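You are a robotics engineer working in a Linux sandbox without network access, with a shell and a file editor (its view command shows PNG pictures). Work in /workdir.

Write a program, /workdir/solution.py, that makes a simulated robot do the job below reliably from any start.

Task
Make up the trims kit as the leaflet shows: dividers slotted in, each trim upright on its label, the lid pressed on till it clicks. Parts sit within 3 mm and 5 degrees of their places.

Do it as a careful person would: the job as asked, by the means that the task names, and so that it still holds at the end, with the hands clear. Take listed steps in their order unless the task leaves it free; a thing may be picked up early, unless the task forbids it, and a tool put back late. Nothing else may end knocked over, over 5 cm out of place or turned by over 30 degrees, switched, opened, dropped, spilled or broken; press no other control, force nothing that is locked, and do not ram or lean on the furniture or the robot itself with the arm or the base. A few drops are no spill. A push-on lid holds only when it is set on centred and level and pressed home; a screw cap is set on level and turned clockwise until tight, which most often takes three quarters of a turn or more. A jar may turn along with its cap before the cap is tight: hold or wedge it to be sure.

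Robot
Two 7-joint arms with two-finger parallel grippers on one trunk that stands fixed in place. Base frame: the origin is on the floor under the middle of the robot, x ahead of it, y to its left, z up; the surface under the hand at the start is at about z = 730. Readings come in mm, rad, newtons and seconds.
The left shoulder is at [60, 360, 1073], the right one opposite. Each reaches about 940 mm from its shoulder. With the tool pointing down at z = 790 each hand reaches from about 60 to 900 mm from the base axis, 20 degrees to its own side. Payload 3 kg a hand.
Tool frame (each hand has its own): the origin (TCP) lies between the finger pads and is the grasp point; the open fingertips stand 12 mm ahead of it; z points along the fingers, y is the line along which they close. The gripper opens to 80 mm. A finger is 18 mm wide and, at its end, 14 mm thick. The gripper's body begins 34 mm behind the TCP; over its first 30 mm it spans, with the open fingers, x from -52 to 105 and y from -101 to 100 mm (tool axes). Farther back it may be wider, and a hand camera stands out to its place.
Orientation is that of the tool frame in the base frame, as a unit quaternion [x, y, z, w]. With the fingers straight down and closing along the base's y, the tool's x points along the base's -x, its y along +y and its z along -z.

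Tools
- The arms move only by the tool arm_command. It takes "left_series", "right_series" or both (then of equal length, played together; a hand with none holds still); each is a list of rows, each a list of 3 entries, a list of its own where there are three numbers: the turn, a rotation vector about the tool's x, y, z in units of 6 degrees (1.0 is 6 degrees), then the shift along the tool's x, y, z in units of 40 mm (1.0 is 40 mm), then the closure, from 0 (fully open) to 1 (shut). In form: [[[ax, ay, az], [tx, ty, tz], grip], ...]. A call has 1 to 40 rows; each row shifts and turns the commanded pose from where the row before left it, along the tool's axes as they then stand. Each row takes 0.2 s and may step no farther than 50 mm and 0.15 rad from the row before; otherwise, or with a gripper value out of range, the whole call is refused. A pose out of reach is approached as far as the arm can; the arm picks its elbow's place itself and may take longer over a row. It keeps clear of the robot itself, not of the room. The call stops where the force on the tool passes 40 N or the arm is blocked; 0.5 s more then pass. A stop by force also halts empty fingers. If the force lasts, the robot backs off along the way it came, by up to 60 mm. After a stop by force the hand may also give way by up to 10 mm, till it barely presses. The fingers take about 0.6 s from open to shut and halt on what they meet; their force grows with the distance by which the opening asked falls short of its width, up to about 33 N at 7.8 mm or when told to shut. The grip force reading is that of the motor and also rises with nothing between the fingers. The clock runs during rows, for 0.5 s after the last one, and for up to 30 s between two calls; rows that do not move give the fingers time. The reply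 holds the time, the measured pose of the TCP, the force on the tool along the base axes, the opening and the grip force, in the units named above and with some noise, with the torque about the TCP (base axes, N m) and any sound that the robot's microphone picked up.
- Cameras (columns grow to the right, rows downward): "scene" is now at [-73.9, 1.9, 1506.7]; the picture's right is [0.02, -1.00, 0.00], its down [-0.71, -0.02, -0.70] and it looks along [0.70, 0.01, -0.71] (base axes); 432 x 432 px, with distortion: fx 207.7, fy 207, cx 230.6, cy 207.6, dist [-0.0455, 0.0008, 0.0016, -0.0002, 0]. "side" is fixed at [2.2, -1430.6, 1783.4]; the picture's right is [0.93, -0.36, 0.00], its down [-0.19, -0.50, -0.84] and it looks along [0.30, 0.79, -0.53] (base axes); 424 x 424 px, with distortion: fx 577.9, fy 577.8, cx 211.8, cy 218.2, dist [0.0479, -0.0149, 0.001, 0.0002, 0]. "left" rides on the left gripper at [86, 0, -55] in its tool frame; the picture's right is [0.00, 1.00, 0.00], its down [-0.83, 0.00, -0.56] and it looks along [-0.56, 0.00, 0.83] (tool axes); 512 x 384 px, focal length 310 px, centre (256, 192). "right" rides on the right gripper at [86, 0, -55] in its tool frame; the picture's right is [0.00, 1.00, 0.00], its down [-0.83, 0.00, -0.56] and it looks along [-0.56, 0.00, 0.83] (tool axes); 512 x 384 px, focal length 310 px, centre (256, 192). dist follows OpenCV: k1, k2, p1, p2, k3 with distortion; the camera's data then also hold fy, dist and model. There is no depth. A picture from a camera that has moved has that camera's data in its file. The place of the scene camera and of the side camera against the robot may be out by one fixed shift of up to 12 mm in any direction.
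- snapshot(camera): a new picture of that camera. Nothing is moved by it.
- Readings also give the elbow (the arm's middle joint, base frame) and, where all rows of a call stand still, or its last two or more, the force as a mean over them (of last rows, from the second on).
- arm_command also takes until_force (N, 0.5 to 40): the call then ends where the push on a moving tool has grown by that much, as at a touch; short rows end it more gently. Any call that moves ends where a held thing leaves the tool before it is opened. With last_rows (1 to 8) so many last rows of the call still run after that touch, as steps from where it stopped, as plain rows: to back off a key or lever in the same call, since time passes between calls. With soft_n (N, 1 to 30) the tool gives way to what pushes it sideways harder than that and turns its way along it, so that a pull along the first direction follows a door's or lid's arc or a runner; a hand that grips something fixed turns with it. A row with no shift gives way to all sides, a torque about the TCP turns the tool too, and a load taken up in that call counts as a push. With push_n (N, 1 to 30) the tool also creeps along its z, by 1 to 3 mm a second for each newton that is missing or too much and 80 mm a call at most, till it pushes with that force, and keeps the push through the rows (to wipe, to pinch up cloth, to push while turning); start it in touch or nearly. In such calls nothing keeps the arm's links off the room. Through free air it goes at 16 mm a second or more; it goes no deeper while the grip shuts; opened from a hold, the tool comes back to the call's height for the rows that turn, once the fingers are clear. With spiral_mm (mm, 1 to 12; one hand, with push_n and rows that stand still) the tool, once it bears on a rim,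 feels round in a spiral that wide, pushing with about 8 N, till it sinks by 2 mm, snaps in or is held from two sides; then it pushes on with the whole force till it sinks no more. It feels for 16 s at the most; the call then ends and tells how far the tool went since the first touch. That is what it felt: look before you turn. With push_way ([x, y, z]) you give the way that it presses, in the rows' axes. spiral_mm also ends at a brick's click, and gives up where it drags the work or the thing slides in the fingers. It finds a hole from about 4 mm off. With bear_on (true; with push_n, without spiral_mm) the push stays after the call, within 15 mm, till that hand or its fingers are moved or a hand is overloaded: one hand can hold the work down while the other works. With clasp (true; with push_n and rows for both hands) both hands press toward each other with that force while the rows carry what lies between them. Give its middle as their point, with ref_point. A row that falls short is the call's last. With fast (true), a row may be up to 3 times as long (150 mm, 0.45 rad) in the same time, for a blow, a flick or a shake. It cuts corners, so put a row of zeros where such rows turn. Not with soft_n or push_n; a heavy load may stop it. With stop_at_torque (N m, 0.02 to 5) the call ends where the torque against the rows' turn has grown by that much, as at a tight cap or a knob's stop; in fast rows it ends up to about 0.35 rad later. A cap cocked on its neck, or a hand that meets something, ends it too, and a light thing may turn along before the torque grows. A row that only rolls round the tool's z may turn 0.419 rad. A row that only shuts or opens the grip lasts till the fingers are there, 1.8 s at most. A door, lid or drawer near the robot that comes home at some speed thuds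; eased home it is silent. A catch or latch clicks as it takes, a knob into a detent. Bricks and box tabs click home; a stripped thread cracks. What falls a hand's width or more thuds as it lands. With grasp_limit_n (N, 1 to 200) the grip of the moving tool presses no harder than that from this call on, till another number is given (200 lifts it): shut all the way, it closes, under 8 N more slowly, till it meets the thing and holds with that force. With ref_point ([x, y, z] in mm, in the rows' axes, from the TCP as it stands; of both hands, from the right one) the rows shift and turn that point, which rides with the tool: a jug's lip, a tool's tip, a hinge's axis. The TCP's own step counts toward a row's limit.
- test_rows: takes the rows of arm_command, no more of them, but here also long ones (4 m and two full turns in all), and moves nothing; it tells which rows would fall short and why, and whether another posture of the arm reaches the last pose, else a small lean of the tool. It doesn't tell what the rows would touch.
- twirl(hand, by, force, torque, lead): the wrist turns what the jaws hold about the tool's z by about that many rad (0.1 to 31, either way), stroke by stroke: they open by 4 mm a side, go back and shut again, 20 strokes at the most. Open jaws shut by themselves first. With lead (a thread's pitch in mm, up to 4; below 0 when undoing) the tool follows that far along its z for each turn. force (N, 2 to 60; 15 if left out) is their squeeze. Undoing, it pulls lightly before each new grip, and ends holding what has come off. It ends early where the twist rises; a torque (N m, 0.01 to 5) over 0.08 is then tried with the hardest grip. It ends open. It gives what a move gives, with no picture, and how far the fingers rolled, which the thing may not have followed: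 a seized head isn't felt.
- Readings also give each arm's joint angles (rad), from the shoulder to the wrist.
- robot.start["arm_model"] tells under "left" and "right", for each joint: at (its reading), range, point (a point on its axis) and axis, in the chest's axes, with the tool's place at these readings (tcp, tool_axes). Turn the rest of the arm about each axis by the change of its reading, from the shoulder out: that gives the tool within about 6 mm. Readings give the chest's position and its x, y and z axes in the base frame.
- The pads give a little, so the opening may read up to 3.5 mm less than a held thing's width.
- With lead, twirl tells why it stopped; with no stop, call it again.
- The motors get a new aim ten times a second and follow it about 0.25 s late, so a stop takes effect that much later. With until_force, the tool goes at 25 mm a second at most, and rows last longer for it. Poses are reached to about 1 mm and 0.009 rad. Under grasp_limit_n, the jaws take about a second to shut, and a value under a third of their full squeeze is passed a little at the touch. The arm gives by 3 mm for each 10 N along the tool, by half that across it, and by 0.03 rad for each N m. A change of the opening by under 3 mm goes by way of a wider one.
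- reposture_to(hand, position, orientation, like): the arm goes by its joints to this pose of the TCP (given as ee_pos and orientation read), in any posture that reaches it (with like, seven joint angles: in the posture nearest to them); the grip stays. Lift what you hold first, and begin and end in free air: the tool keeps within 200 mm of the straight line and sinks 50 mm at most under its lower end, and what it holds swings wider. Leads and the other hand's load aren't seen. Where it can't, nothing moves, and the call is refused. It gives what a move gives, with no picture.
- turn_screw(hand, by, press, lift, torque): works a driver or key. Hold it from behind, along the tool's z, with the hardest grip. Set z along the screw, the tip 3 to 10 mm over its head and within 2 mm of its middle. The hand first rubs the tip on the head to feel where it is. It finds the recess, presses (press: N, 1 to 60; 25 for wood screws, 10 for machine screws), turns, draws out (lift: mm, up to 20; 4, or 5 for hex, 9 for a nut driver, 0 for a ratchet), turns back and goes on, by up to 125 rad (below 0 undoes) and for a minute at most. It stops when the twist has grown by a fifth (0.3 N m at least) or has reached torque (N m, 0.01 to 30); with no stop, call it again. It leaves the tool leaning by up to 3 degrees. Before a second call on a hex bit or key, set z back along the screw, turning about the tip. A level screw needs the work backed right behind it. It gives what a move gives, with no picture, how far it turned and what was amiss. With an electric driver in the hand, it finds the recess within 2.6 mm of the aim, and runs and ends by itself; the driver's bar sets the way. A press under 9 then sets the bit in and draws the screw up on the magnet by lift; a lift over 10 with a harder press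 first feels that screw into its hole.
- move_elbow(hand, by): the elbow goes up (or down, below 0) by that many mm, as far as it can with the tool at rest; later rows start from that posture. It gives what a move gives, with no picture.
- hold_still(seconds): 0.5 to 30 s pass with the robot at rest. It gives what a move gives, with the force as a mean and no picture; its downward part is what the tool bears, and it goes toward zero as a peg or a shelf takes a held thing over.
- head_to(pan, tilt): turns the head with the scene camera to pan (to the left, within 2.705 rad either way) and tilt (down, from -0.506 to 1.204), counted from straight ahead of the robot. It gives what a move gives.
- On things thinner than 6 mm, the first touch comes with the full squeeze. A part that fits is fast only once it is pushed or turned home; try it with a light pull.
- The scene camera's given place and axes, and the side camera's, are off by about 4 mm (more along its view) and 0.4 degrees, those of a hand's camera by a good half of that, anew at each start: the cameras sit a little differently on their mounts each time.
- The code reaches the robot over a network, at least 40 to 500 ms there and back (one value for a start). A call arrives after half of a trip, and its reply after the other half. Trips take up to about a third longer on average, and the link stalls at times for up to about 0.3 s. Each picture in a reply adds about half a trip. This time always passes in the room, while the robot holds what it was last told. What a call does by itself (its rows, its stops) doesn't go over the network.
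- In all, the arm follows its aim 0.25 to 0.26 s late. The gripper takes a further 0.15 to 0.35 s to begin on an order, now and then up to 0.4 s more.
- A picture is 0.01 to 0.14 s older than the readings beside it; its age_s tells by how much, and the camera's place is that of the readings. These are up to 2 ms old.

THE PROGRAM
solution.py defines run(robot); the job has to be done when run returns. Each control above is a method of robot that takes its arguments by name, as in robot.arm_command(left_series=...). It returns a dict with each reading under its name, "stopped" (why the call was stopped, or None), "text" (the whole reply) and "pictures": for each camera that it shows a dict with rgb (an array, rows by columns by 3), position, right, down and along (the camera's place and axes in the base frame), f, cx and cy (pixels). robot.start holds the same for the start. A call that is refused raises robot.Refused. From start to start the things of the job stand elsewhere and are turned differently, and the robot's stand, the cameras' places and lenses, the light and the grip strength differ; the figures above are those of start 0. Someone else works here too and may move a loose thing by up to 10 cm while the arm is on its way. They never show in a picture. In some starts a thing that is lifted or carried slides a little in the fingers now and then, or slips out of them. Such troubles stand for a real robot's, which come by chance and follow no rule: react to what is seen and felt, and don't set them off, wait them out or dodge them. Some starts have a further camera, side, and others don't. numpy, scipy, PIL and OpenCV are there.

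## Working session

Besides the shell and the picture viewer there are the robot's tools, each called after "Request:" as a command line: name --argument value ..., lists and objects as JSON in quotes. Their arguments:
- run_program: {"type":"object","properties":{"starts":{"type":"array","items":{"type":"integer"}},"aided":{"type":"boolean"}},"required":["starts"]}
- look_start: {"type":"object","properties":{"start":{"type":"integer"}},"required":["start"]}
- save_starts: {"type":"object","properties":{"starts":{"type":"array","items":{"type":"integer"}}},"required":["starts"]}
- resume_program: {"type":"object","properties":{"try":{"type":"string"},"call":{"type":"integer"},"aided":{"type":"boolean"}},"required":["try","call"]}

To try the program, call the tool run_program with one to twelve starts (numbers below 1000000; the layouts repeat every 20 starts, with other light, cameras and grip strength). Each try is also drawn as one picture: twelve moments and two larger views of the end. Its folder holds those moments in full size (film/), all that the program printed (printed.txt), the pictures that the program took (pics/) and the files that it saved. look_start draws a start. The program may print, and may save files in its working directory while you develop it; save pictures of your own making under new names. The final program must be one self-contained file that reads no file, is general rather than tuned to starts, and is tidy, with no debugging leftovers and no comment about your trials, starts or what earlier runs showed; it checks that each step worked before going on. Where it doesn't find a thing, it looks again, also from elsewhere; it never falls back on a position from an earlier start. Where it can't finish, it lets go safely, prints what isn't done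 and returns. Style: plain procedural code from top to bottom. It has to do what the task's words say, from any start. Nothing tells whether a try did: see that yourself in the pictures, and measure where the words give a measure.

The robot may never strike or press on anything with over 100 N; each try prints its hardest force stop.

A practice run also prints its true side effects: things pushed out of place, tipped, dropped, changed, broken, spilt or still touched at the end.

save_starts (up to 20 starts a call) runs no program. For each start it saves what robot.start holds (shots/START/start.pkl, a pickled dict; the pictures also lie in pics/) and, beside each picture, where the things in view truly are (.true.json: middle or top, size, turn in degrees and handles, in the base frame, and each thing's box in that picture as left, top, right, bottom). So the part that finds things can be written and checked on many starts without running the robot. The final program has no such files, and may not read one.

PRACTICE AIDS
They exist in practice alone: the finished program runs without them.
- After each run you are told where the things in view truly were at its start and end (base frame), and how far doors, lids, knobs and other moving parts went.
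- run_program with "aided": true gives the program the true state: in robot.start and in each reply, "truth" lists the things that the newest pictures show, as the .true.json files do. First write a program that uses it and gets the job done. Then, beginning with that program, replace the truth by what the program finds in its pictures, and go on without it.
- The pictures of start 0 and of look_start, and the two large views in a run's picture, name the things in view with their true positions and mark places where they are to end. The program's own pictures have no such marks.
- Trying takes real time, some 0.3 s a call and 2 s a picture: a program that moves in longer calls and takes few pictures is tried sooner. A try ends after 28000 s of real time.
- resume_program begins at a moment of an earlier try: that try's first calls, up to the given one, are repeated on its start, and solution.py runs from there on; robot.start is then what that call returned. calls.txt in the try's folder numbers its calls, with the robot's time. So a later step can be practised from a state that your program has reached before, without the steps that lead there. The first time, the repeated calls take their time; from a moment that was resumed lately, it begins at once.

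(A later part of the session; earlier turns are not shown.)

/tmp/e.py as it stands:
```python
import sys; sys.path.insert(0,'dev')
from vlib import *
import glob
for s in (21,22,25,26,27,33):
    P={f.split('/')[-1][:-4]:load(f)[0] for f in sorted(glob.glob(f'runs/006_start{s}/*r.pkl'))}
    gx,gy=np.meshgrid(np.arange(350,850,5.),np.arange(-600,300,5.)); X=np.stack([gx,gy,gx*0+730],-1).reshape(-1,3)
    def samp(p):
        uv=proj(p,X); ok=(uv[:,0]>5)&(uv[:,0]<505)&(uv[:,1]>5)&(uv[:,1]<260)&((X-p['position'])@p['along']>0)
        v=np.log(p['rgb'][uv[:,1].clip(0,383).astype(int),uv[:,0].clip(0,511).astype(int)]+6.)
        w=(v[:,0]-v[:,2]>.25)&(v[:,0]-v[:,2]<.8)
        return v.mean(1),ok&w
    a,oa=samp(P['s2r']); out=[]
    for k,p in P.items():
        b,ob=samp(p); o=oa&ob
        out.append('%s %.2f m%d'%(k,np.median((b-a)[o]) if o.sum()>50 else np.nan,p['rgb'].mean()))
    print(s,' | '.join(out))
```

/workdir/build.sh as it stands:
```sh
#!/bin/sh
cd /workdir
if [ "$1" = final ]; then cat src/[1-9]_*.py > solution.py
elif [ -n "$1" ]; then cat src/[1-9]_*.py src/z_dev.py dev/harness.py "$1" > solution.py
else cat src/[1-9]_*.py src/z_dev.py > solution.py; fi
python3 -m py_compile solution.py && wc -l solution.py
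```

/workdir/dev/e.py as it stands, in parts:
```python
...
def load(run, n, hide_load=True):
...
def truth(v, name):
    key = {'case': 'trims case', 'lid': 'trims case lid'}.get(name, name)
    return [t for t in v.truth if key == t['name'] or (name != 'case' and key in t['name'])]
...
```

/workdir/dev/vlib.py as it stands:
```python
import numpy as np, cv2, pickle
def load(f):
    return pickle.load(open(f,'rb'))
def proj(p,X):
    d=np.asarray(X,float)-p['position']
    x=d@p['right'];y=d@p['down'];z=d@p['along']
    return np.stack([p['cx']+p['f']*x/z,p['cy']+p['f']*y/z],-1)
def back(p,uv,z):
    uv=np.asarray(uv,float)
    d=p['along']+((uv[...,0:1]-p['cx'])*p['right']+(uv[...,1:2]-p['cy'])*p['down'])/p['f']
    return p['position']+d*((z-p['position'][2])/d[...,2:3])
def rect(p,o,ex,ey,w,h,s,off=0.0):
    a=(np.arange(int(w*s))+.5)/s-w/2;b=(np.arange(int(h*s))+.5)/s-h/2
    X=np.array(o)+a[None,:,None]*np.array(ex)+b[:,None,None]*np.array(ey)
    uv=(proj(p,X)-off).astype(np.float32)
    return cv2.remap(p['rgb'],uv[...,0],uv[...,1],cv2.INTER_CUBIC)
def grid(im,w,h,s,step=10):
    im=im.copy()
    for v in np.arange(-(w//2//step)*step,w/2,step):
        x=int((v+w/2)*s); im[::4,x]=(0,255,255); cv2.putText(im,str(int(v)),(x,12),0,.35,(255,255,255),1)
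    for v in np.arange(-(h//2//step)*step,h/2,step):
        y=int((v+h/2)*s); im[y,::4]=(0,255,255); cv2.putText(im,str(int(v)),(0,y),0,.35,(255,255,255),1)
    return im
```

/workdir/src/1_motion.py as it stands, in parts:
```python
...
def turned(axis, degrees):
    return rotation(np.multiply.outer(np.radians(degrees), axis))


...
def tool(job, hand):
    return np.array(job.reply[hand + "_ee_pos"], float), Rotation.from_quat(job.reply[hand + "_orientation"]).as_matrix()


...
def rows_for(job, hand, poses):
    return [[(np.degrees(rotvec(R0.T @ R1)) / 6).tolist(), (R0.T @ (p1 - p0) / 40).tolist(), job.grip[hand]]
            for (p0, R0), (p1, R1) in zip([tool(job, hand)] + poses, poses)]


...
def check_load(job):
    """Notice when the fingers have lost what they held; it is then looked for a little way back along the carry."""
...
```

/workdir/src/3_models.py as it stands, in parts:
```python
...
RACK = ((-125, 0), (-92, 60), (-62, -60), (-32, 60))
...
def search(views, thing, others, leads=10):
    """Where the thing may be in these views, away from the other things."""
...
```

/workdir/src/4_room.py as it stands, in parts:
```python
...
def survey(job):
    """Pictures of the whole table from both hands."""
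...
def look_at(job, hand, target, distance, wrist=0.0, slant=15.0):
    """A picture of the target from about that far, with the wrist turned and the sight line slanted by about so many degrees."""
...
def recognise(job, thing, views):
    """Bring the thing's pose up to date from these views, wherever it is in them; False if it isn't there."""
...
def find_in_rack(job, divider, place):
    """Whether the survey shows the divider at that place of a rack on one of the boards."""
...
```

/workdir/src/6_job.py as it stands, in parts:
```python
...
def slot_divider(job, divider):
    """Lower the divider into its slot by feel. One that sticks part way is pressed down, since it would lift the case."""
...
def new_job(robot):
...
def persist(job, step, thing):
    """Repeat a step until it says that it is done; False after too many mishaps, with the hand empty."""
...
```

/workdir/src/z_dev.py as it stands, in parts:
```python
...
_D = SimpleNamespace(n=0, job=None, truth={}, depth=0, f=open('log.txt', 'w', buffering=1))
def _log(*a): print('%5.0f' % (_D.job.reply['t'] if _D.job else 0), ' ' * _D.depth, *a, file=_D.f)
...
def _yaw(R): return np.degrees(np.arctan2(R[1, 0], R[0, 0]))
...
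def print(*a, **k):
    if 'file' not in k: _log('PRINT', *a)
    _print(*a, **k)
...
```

```bash
cd /workdir; awk '$1>=196 && $1<=300' runs/029_start58/log.txt | cut -c1-250; echo; awk '$1>=120 && $1<=200' runs/029_start63/log.txt | cut -c1-250; python3 dev/e.py 029_start58 29 30 31 32; cp v/m1.png v/m2.png; python3 dev/e.py 029_start63 23 24 25 26
```

```text
  196   let go [682.7  80.9 773.9] gap 2.4 -> 12.0
  200   see case [27] True [670.7  19.3 756. ] tilt 0 yaw -89.3 ['e0.69 t0.50 s0.57'] ERR [-0.3  0.3  0. ] tilt 0 yaw -89.0
  214   fingertips [712.2  80.8 776. ] 775.6
  216   JOINTS right [0.403, 0.848, 0.323, 1.473, -0.316, 0.874, -0.756] short [-0.8 -1.7 -7.1]
  222   stop right [628.9, 80.4, 788.5] [-0.2, 0.3, 0.6] gap 0.0
  224   fingertips [627.7  79.8 776. ] 776.0
  226  SLOT_DIVIDER short divider cpu 54 wall 382
  226   plan 4 ('right', array([ 670.9, -328.3,  773. ]), 'lean 0 gap 17 cost 1', False)
  231   see short divider [28] True [ 671.4 -314.5  758. ] tilt 0 yaw 90.3 ['e0.58 t0.56 s0.62'] ERR [0.4 0.5 0. ] tilt 0 yaw -90.0
  231   plan 4 ('right', array([ 671.5, -328. ,  773. ]), 'lean 0 gap 17 cost 1', False)
  242   held short divider  2.2 [-13.2   0.   15. ] pitch 0.2
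  242   REPLY ['stopped in row 8 (right hand): the held thing left the tool; the commanded pose is now the measured one']
  242   stop right [675.5, -240.2, 833.2] [0.1, 0.9, 0.5] gap 0.1
  246  PRINT the short divider slipped out of the fingers; trying again
  246  SLOT_DIVIDER short divider cpu 54 wall 402
  246   FIND_AGAIN right short divider cpu 54 wall 402
  250    see short divider [29] False [ 671.8 -320.1  750. ] tilt 0 yaw 90.3 ['e0.31 t0.67 s0.77 x', 'e0.28 t0.50 s0.28 x'] ERR [ 30.8 -10.1  11. ] tilt 90 yaw -88.0
  255    see short divider [30] False [ 671.8 -320.1  750. ] tilt 0 yaw 90.3 ['e0.33 t0.69 s0.76 x', 'e0.25 t0.57 s0.77 x'] ERR [ 30.8 -10.1  11. ] tilt 90 yaw -88.0
  263    see short divider [31] False [ 671.8 -320.1  750. ] tilt 0 yaw 90.3 ['e0.25 t0.71 s0.77 x'] ERR [ 30.8 -10.1  11. ] tilt 90 yaw -88.0
  291    see short divider [32, 33] False [ 671.8 -320.1  750. ] tilt 0 yaw 90.3 ['e0.15 t0.36 s2.20 x'] ERR [ 0.8 -5.1 -8. ] tilt 0 yaw -90.0
  291  PRINT the short divider is nowhere to be seen; trying again
  291  SLOT_DIVIDER short divider cpu 60 wall 461
  291   FIND_AGAIN right short divider cpu 60 wall 461
  298    see short divider [44] False [ 671.8 -320.1  750. ] tilt 0 yaw 90.3 ['e0.31 t0.66 s0.77 x', 'e0.25 t0.67 s0.77 x'] ERR [ 30.8 -10.1  11. ] tilt 90 yaw -88.0

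  132    see case [22] True [ 677.5 -100.1  756. ] tilt 0 yaw -173.0 ['e0.82 t0.65 s0.45'] ERR [ 0.5 -0.1  0. ] tilt 0 yaw -173.0
  132   plan 4 ('right', array([ 607.9, -355. ,  773. ]), 'lean 0 gap 11 cost 7', False)
  139   see long divider [23] True [ 608.1 -354.8  758. ] tilt 0 yaw 90.3 ['e0.63 t0.58 s0.50'] ERR [0.1 0.2 0. ] tilt 0 yaw -90.0
  139   plan 4 ('right', array([ 608.1, -354.8,  773. ]), 'lean 0 gap 11 cost 7', False)
  151   held long divider  2.6 [-0.1 -0.  14.8] pitch -0.0
  151   REPLY ['stopped in row 13 (right hand): the held thing left the tool; the commanded pose is now the measured one']
  151   stop right [637.3, -248.5, 835.6] [0.2, 2.1, 0.3] gap 0.1
  156  PRINT the long divider slipped out of the fingers; trying again
  156  SLOT_DIVIDER long divider cpu 55 wall 305
  156   FIND_AGAIN right long divider cpu 55 wall 305
  159    see long divider [24] False [ 616.1 -325.6  750. ] tilt 0 yaw 90.3 ['e0.23 t0.59 s0.78 x'] ERR [-12.9  20.4  -5. ] tilt 37 yaw -90.0
  165    see long divider [25] False [ 616.1 -325.6  750. ] tilt 0 yaw 90.3 ['e0.17 t0.39 s0.46 x'] ERR [-12.9  20.4  -5. ] tilt 37 yaw -90.0
  173    see long divider [26] False [ 616.1 -325.6  750. ] tilt 0 yaw 90.3 ['e0.13 t0.75 s0.62 x'] ERR [-12.9  20.4  -5. ] tilt 37 yaw -90.0
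```

View /workdir/v/m2.png

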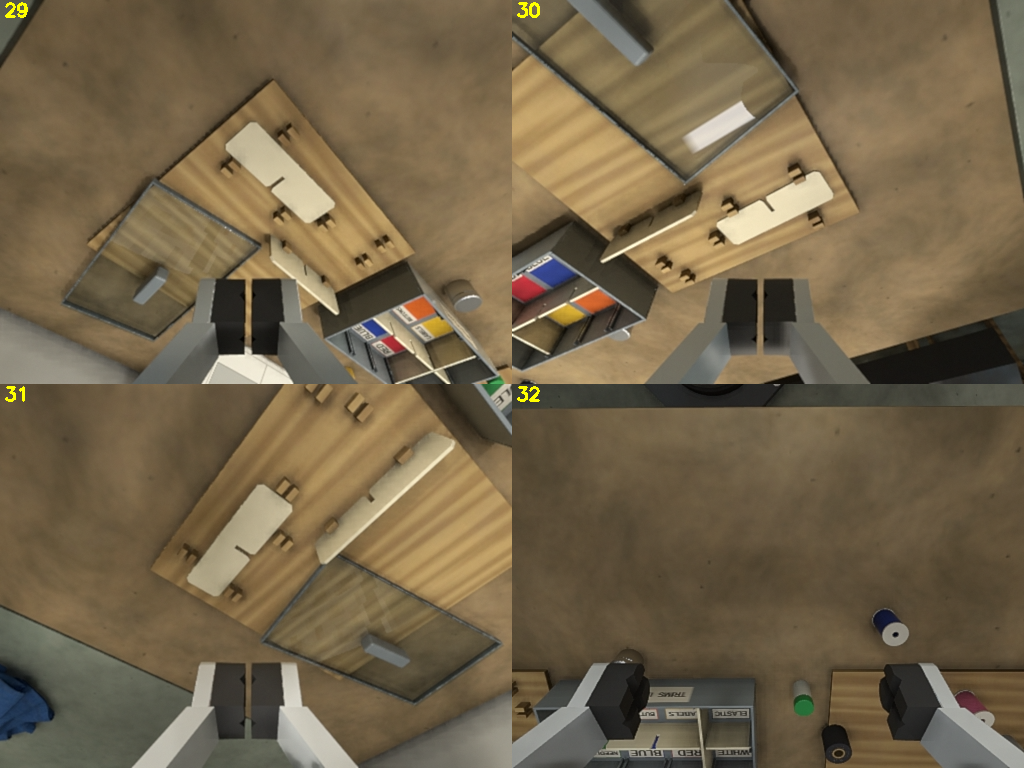

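View /workdir/v/m1.png

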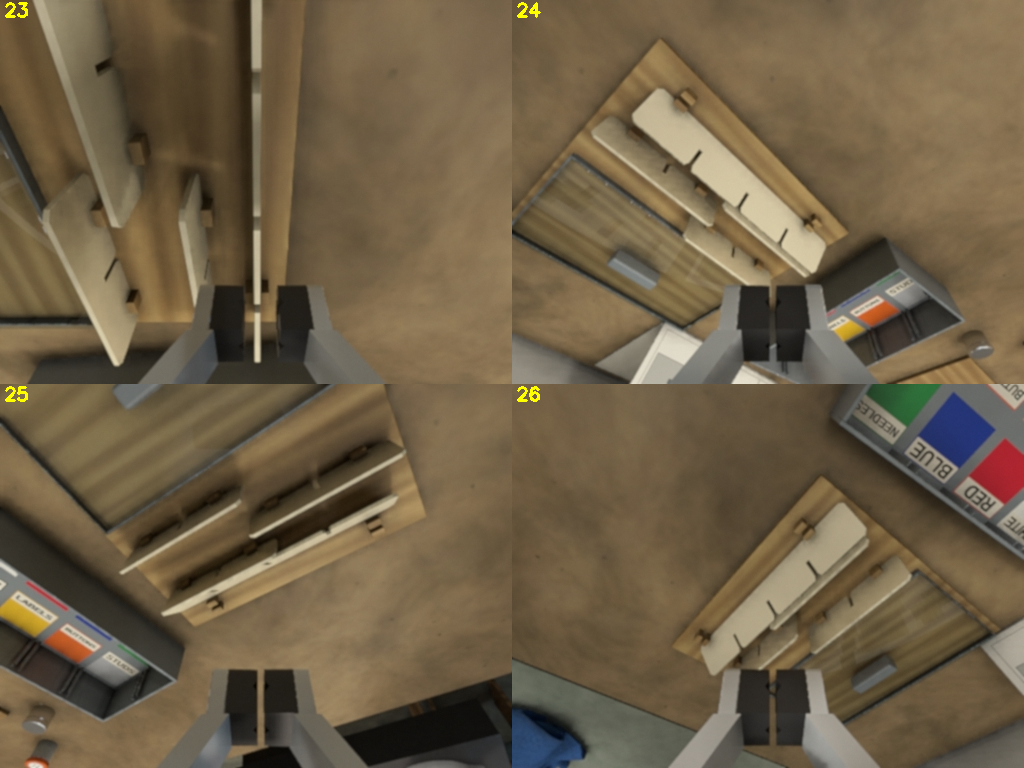

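```bash
cd /workdir; cat dev/slips.py; grep -h -B3 "slipped out" runs/0[12]*_start*/log.txt | grep -E "stop |slipped" | cut -c1-150 | paste - - | cut -c1-200 | head -40; ls -d runs/0[12]*_start* | wc -l
```

```text
import sys, re, glob, pickle, numpy as np
np.set_printoptions(suppress=True, precision=0)
for d in sorted(sum((glob.glob('/workdir/runs/%s_*' % p) for p in sys.argv[1:]), [])):
    try: L = open(d + '/log.txt').read().split('\n')
    except OSError: continue
    for i, l in enumerate(L):
        m = re.search(r'PRINT the (.*) slipped', l)
        if not m: continue
        name = m.group(1)
        stop = [x for x in L[max(0, i - 4):i] if ' stop ' in x]
        at = np.array(eval(re.search(r'(\[[^\]]*\])', stop[-1]).group(1))) if stop else None
        nxt = next((re.search(r'see %s \[(\d+)' % name, x) for x in L[i:] if re.search(r'see %s \[(\d+)' % name, x)), None)
        if not nxt: print(d[-12:], name, at, 'no look'); continue
        v = pickle.load(open(d + '/v%03d.pkl' % int(nxt.group(1)), 'rb'))
        cp, cR = v['things'][0][1:3]
        t = [t for t in v['truth'] if (name in t['name'])]
        out = lambda p: np.linalg.norm((np.abs((p - cp) @ cR)[:2] - (125, 69)).clip(0))
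        print(d.split('/')[-1], name, 'hand z %.0f from case %.0f' % (at[2], out(at)) if at is not None else '', *(['-> rolled %.0f, from case %.0f, z %.0f tilt %d' % (np.linalg.norm((t[0]['centre'] - at)[:2]), out(np.array(t[0]['centre'])), t[0]['centre'][2], t[0]['tilt'])] if t and at is not None else ['unseen']))
  343   stop left [548.5, -109.9, 825.9] [0.1, 0.6, -0.1] gap 2.7	  349  PRINT the short divider slipped out of the fingers; trying again
  354   stop left [562.1, 204.3, 832.6] [1.4, -0.7, -0.5] gap 0.0	  358  PRINT the red spool slipped out of the fingers; trying again
  632   stop right [748.0, -289.9, 833.1] [0.2, 0.6, -1.8] gap 0.2	  634  PRINT the lid slipped out of the fingers; trying again
  634   stop left [505.6, 23.9, 834.4] [0.6, -1.2, -0.7] gap 0.0	  637  PRINT the orange button pot slipped out of the fingers; trying again
  665   stop left [447.6, 106.6, 859.3] [1.2, -0.6, -0.7] gap 0.1	  668  PRINT the orange button pot slipped out of the fingers; trying again
  418   stop left [543.3, 277.3, 836.1] [0.0, -1.0, -0.2] gap 0.0	  422  PRINT the orange button pot slipped out of the fingers; trying again
  392   stop right [573.2, -36.9, 832.6] [0.2, -0.3, -0.3] gap 0.2	  396  PRINT the white spool slipped out of the fingers; trying again
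  456    stop left [607.5, -58.9, 836.7] [-2.1, -1.8, 0.0] gap 0.0	  461  PRINT the press stud tin slipped out of the fingers; trying again
  672   stop right [803.7, -349.6, 836.6] [-0.9, 1.3, 0.9] gap 0.0	  675  PRINT the lid slipped out of the fingers; trying again
  691   stop right [765.6, -250.2, 834.9] [0.0, 0.6, 0.1] gap 0.0	  695  PRINT the lid slipped out of the fingers; trying again
  353   stop left [664.7, 82.8, 834.6] [-1.3, -1.0, -0.2] gap 0.0	  357  PRINT the blue spool slipped out of the fingers; trying again
  825    stop right [703.1, -69.5, 835.7] [0.5, -2.3, -1.1] gap 0.0	  828  PRINT the lid slipped out of the fingers; trying again
  329   stop left [744.7, 226.6, 833.8] [-0.1, -1.9, 0.4] gap 0.0	  331  PRINT the blue spool slipped out of the fingers; trying again
  478   stop left [791.3, 204.3, 834.1] [-0.2, -0.5, -0.8] gap 0.1	  480  PRINT the press stud tin slipped out of the fingers; trying again
  217   stop right [691.8, -222.8, 813.5] [0.1, 0.3, 0.8] gap 2.2	  224  PRINT Stopping: the short divider slipped out of the fingers
  606   stop left [583.7, 91.0, 835.0] [-1.2, -1.5, 0.7] gap 0.0	  610  PRINT the elastic roll slipped out of the fingers; trying again
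  489  PRINT the blue spool slipped out of the fingers; trying again	  629    stop right [445.7, -269.9, 800.2] [-0.3, -0.6, 0.0] gap 0.0
  631  PRINT the needle tube slipped out of the fingers; trying again	  341    stop left [641.9, -75.5, 835.1] [-0.9, -1.1, 1.4] gap 0.0
  346  PRINT the blue spool slipped out of the fingers; trying again	  777   stop right [681.1, -126.8, 836.9] [0.9, 0.3, 0.1] gap 0.0
  780  PRINT the elastic roll slipped out of the fingers; trying again	  242   stop right [675.5, -240.2, 833.2] [0.1, 0.9, 0.5] gap 0.1
  246  PRINT the short divider slipped out of the fingers; trying again	  373  PRINT the red spool slipped out of the fingers; trying again
  151   stop right [637.3, -248.5, 835.6] [0.2, 2.1, 0.3] gap 0.1	  156  PRINT the long divider slipped out of the fingers; trying again
74
```

```bash
cd /workdir; grep -l "slipped out" runs/0[12]*_start*/log.txt; python3 - <<'E'
import pickle
d=pickle.load(open('runs/029_start58/v029.pkl','rb'))
for t in d['truth']:
    if 'divider' in t['name'] or 'board' in t['name']: print(t)
E
```

```text
runs/011_start10/log.txt
runs/012_start0/log.txt
runs/012_start7/log.txt
runs/012_start9/log.txt
runs/014_start12/log.txt
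runs/014_start13/log.txt
runs/014_start14/log.txt
runs/022_start17/log.txt
runs/022_start32/log.txt
runs/022_start53/log.txt
runs/026_start41/log.txt
runs/026_start42/log.txt
runs/026_start45/log.txt
runs/029_start58/log.txt
runs/029_start61/log.txt
runs/029_start63/log.txt
{'name': 'long divider', 'centre': [671.0, 19.0, 756.0], 'size': [242.0, 3.0, 40.0], 'yaw': -89.0, 'tilt': 0, 'foot_top_z': [736.0, 776.0]}
{'name': 'short divider', 'centre': [670.0, 80.0, 756.0], 'size': [130.0, 3.0, 40.0], 'yaw': 1.0, 'tilt': 0, 'foot_top_z': [736.0, 776.0]}
{'name': 'short divider', 'centre': [641.0, -310.0, 739.0], 'size': [130.0, 3.0, 40.0], 'yaw': -88.0, 'tilt': 90, 'foot_top_z': [738.0, 741.0]}
{'name': 'short divider', 'centre': [701.0, -195.0, 758.0], 'size': [130.0, 3.0, 40.0], 'yaw': -90.0, 'tilt': 0, 'foot_top_z': [738.0, 778.0]}
{'name': 'trims kit parts board', 'centre': [733.0, -255.0, 740.0], 'size': [270.0, 290.0, 20.0], 'yaw': -90.0, 'tilt': 0, 'foot_top_z': [730.0, 750.0]}
```

```bash
cd /workdir; cat > dev/slips2.py <<'E'
import sys, re, glob, pickle, numpy as np
np.set_printoptions(suppress=True, precision=0)
for d in sorted(glob.glob('/workdir/runs/0*_start*')):
    try: L = open(d + '/log.txt').read().split('\n')
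    except OSError: continue
    held = 0
    for i, l in enumerate(L):
        held += ' held ' in l and 'REPLY' not in l
        m = re.search(r'PRINT the (.*) slipped', l)
        if not m: continue
        stop = [x for x in L[max(0, i - 4):i] if ' stop ' in x]
        rep = [x for x in L[max(0, i - 5):i] if 'left the tool' in x]
        j = max(k for k in range(i) if ' held ' in L[k] and 'REPLY' not in L[k])
        pl = [x for x in L[:j] if ' plan ' in x and 'array' in x][-1]
        p = np.array(eval(re.search(r'array\((\[[^\]]*\])', pl).group(1)))
        at = np.array(eval(re.search(r'(\[[^\]]*\])', stop[-1]).group(1))) if stop else p * np.nan
        case = [x for x in L[:j] if 'see case' in x][-1]
        c = np.array([float(x) for x in re.search(r'(True|False) \[([^\]]*)\]', case).group(2).split()])
        print(d[-12:], 'carry', held, m.group(1), 'dt', int(l.split()[0]) - int(L[j].split()[0]), 'gone %.0f up %.0f' % (np.linalg.norm((at - p)[:2]), at[2] - p[2]), 'of %.0f' % np.linalg.norm((c - p)[:2]), rep and re.search(r'row \d+', rep[-1]).group(0), 'lines between', i - j)
E
python3 dev/slips2.py
```

```text
/011_start10 carry 3 short divider dt 31 gone 139 up 53 of 149 [] lines between 8
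s/012_start0 carry 7 red spool dt 4 gone 206 up 64 of 409 row 16 lines between 3
s/012_start0 carry 14 lid dt 2 gone 15 up 70 of 340 row 9 lines between 3
s/012_start7 carry 11 orange button pot dt 3 gone 126 up 63 of 303 row 13 lines between 3
s/012_start7 carry 12 orange button pot dt 3 gone 28 up 88 of 306 row 10 lines between 3
s/012_start9 carry 10 orange button pot dt 4 gone 285 up 65 of 529 row 18 lines between 3
/014_start12 carry 9 white spool dt 4 gone 253 up 64 of 429 row 17 lines between 3
/014_start12 carry 11 press stud tin dt 7 gone 369 up 74 of 397 row 16 lines between 6
/014_start13 carry 15 lid dt 3 gone 26 up 72 of 417 row 9 lines between 3
/014_start13 carry 16 lid dt 4 gone 135 up 74 of 420 row 14 lines between 3
/014_start14 carry 6 blue spool dt 4 gone 314 up 58 of 373 row 16 lines between 3
/014_start14 carry 15 lid dt 81 gone 249 up 72 of 352 row 8 lines between 28
/022_start17 carry 7 blue spool dt 2 gone 90 up 57 of 424 row 7 lines between 3
/022_start17 carry 11 press stud tin dt 2 gone 4 up 62 of 338 row 8 lines between 3
/022_start53 carry 13 elastic roll dt 4 gone 370 up 61 of 427 row 17 lines between 3
/026_start41 carry 7 blue spool dt 10 gone nan up nan of 402 [] lines between 3
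/026_start42 carry 6 needle tube dt 2 gone 1 up 52 of 229 row 6 lines between 4
/026_start45 carry 6 blue spool dt 7 gone 241 up 70 of 329 row 12 lines between 6
/026_start45 carry 17 elastic roll dt 3 gone 155 up 71 of 171 row 15 lines between 3
/029_start58 carry 3 short divider dt 4 gone 88 up 60 of 347 row 8 lines between 3
/029_start61 carry 8 red spool dt 12 gone nan up nan of 336 [] lines between 4
/029_start63 carry 1 long divider dt 5 gone 110 up 63 of 264 row 13 lines between 3
```

```bash
cd /workdir; cat >> dev/harness.py <<'E'
_SLIP = SimpleNamespace(row=None)
_play = play
def play(job, paths, **options):
    """Emulated slip: the fingers open a little in one row of the next long carry."""
    L = job.load
    if L and _SLIP.row is not None and not options and len(paths.get(L.hand, ())) > 8:
        poses = paths[L.hand]
        k = min(_SLIP.row, len(poses) - 1); _SLIP.row = None
        rows = rows_for(job, L.hand, poses[:k + 3])
        for row in rows[k:]: row[2] = 1 - (L.width + 3.5) / 80
        job.reply = job.robot.arm_command(**{L.hand + '_series': rows})
        job.reply = job.robot.arm_command(**{L.hand + '_series': [[[0, 0, 0], [0, 0, 0], 1.0]] * 4})
        _log('EMULATED SLIP row', k, 'of', len(poses), tool(job, L.hand)[0])
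        check_load(job)
    return _play(job, paths, **options)
E
cat > dev/x9.py <<'E'
def run(robot):
    job = new_job(robot)
    rng = np.random.default_rng(int(abs(robot.start['left_force'][0] * 1000 + robot.start['left_ee_pos'][0] * 10)))
    survey(job)
    T = _D.truth['all']
    def put(thing, cands):
        t = cands[0]; thing.p = np.array(t['centre']); thing.R = turned(Z, t['yaw'])
    put(job.case, [t for t in T if t['name'] == 'trims case'])
    put(job.lid, [t for t in T if t['name'] == 'trims case lid'])
    recognise(job, job.case, job.survey)
    for thing in (job.leaflet, *job.boards): recognise(job, thing, job.survey)
    for divider, place in zip(job.dividers, RACK):
        if not find_in_rack(job, divider, place): recognise(job, divider, job.survey)
    first = rng.random() < 0.6
    for i, d in enumerate(job.dividers):
        try:
            if i == 0 and first:
                persist(job, slot_divider, d); continue
            _SLIP.row = int(rng.integers(3, 15))
            slot_divider(job, d)
        except Mishap as m:
            _log('DROPPED', i, m)
            hand = job.busy
            try:
                for wrist in (0, 100, -100):
                    for v in look_at(job, hand, d.p, 310, wrist, 33):
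                        pass
                _log('VIEWS', _D.n - 2, _D.n, 'case', job.case.p, _yaw(job.case.R))
                for t in _D.truth['now']:
                    if 'divider' in t['name'] and t['tilt'] > 1: _log('STATE', t['name'], t['centre'], 'tilt', t['tilt'], 'yaw', t['yaw'], t['foot_top_z'], 'incase', (np.array(t['centre']) - job.case.p) @ job.case.R)
            except Mishap as m: _log(m)
E
./build.sh dev/x9.py
```

```text
1654 solution.py
```

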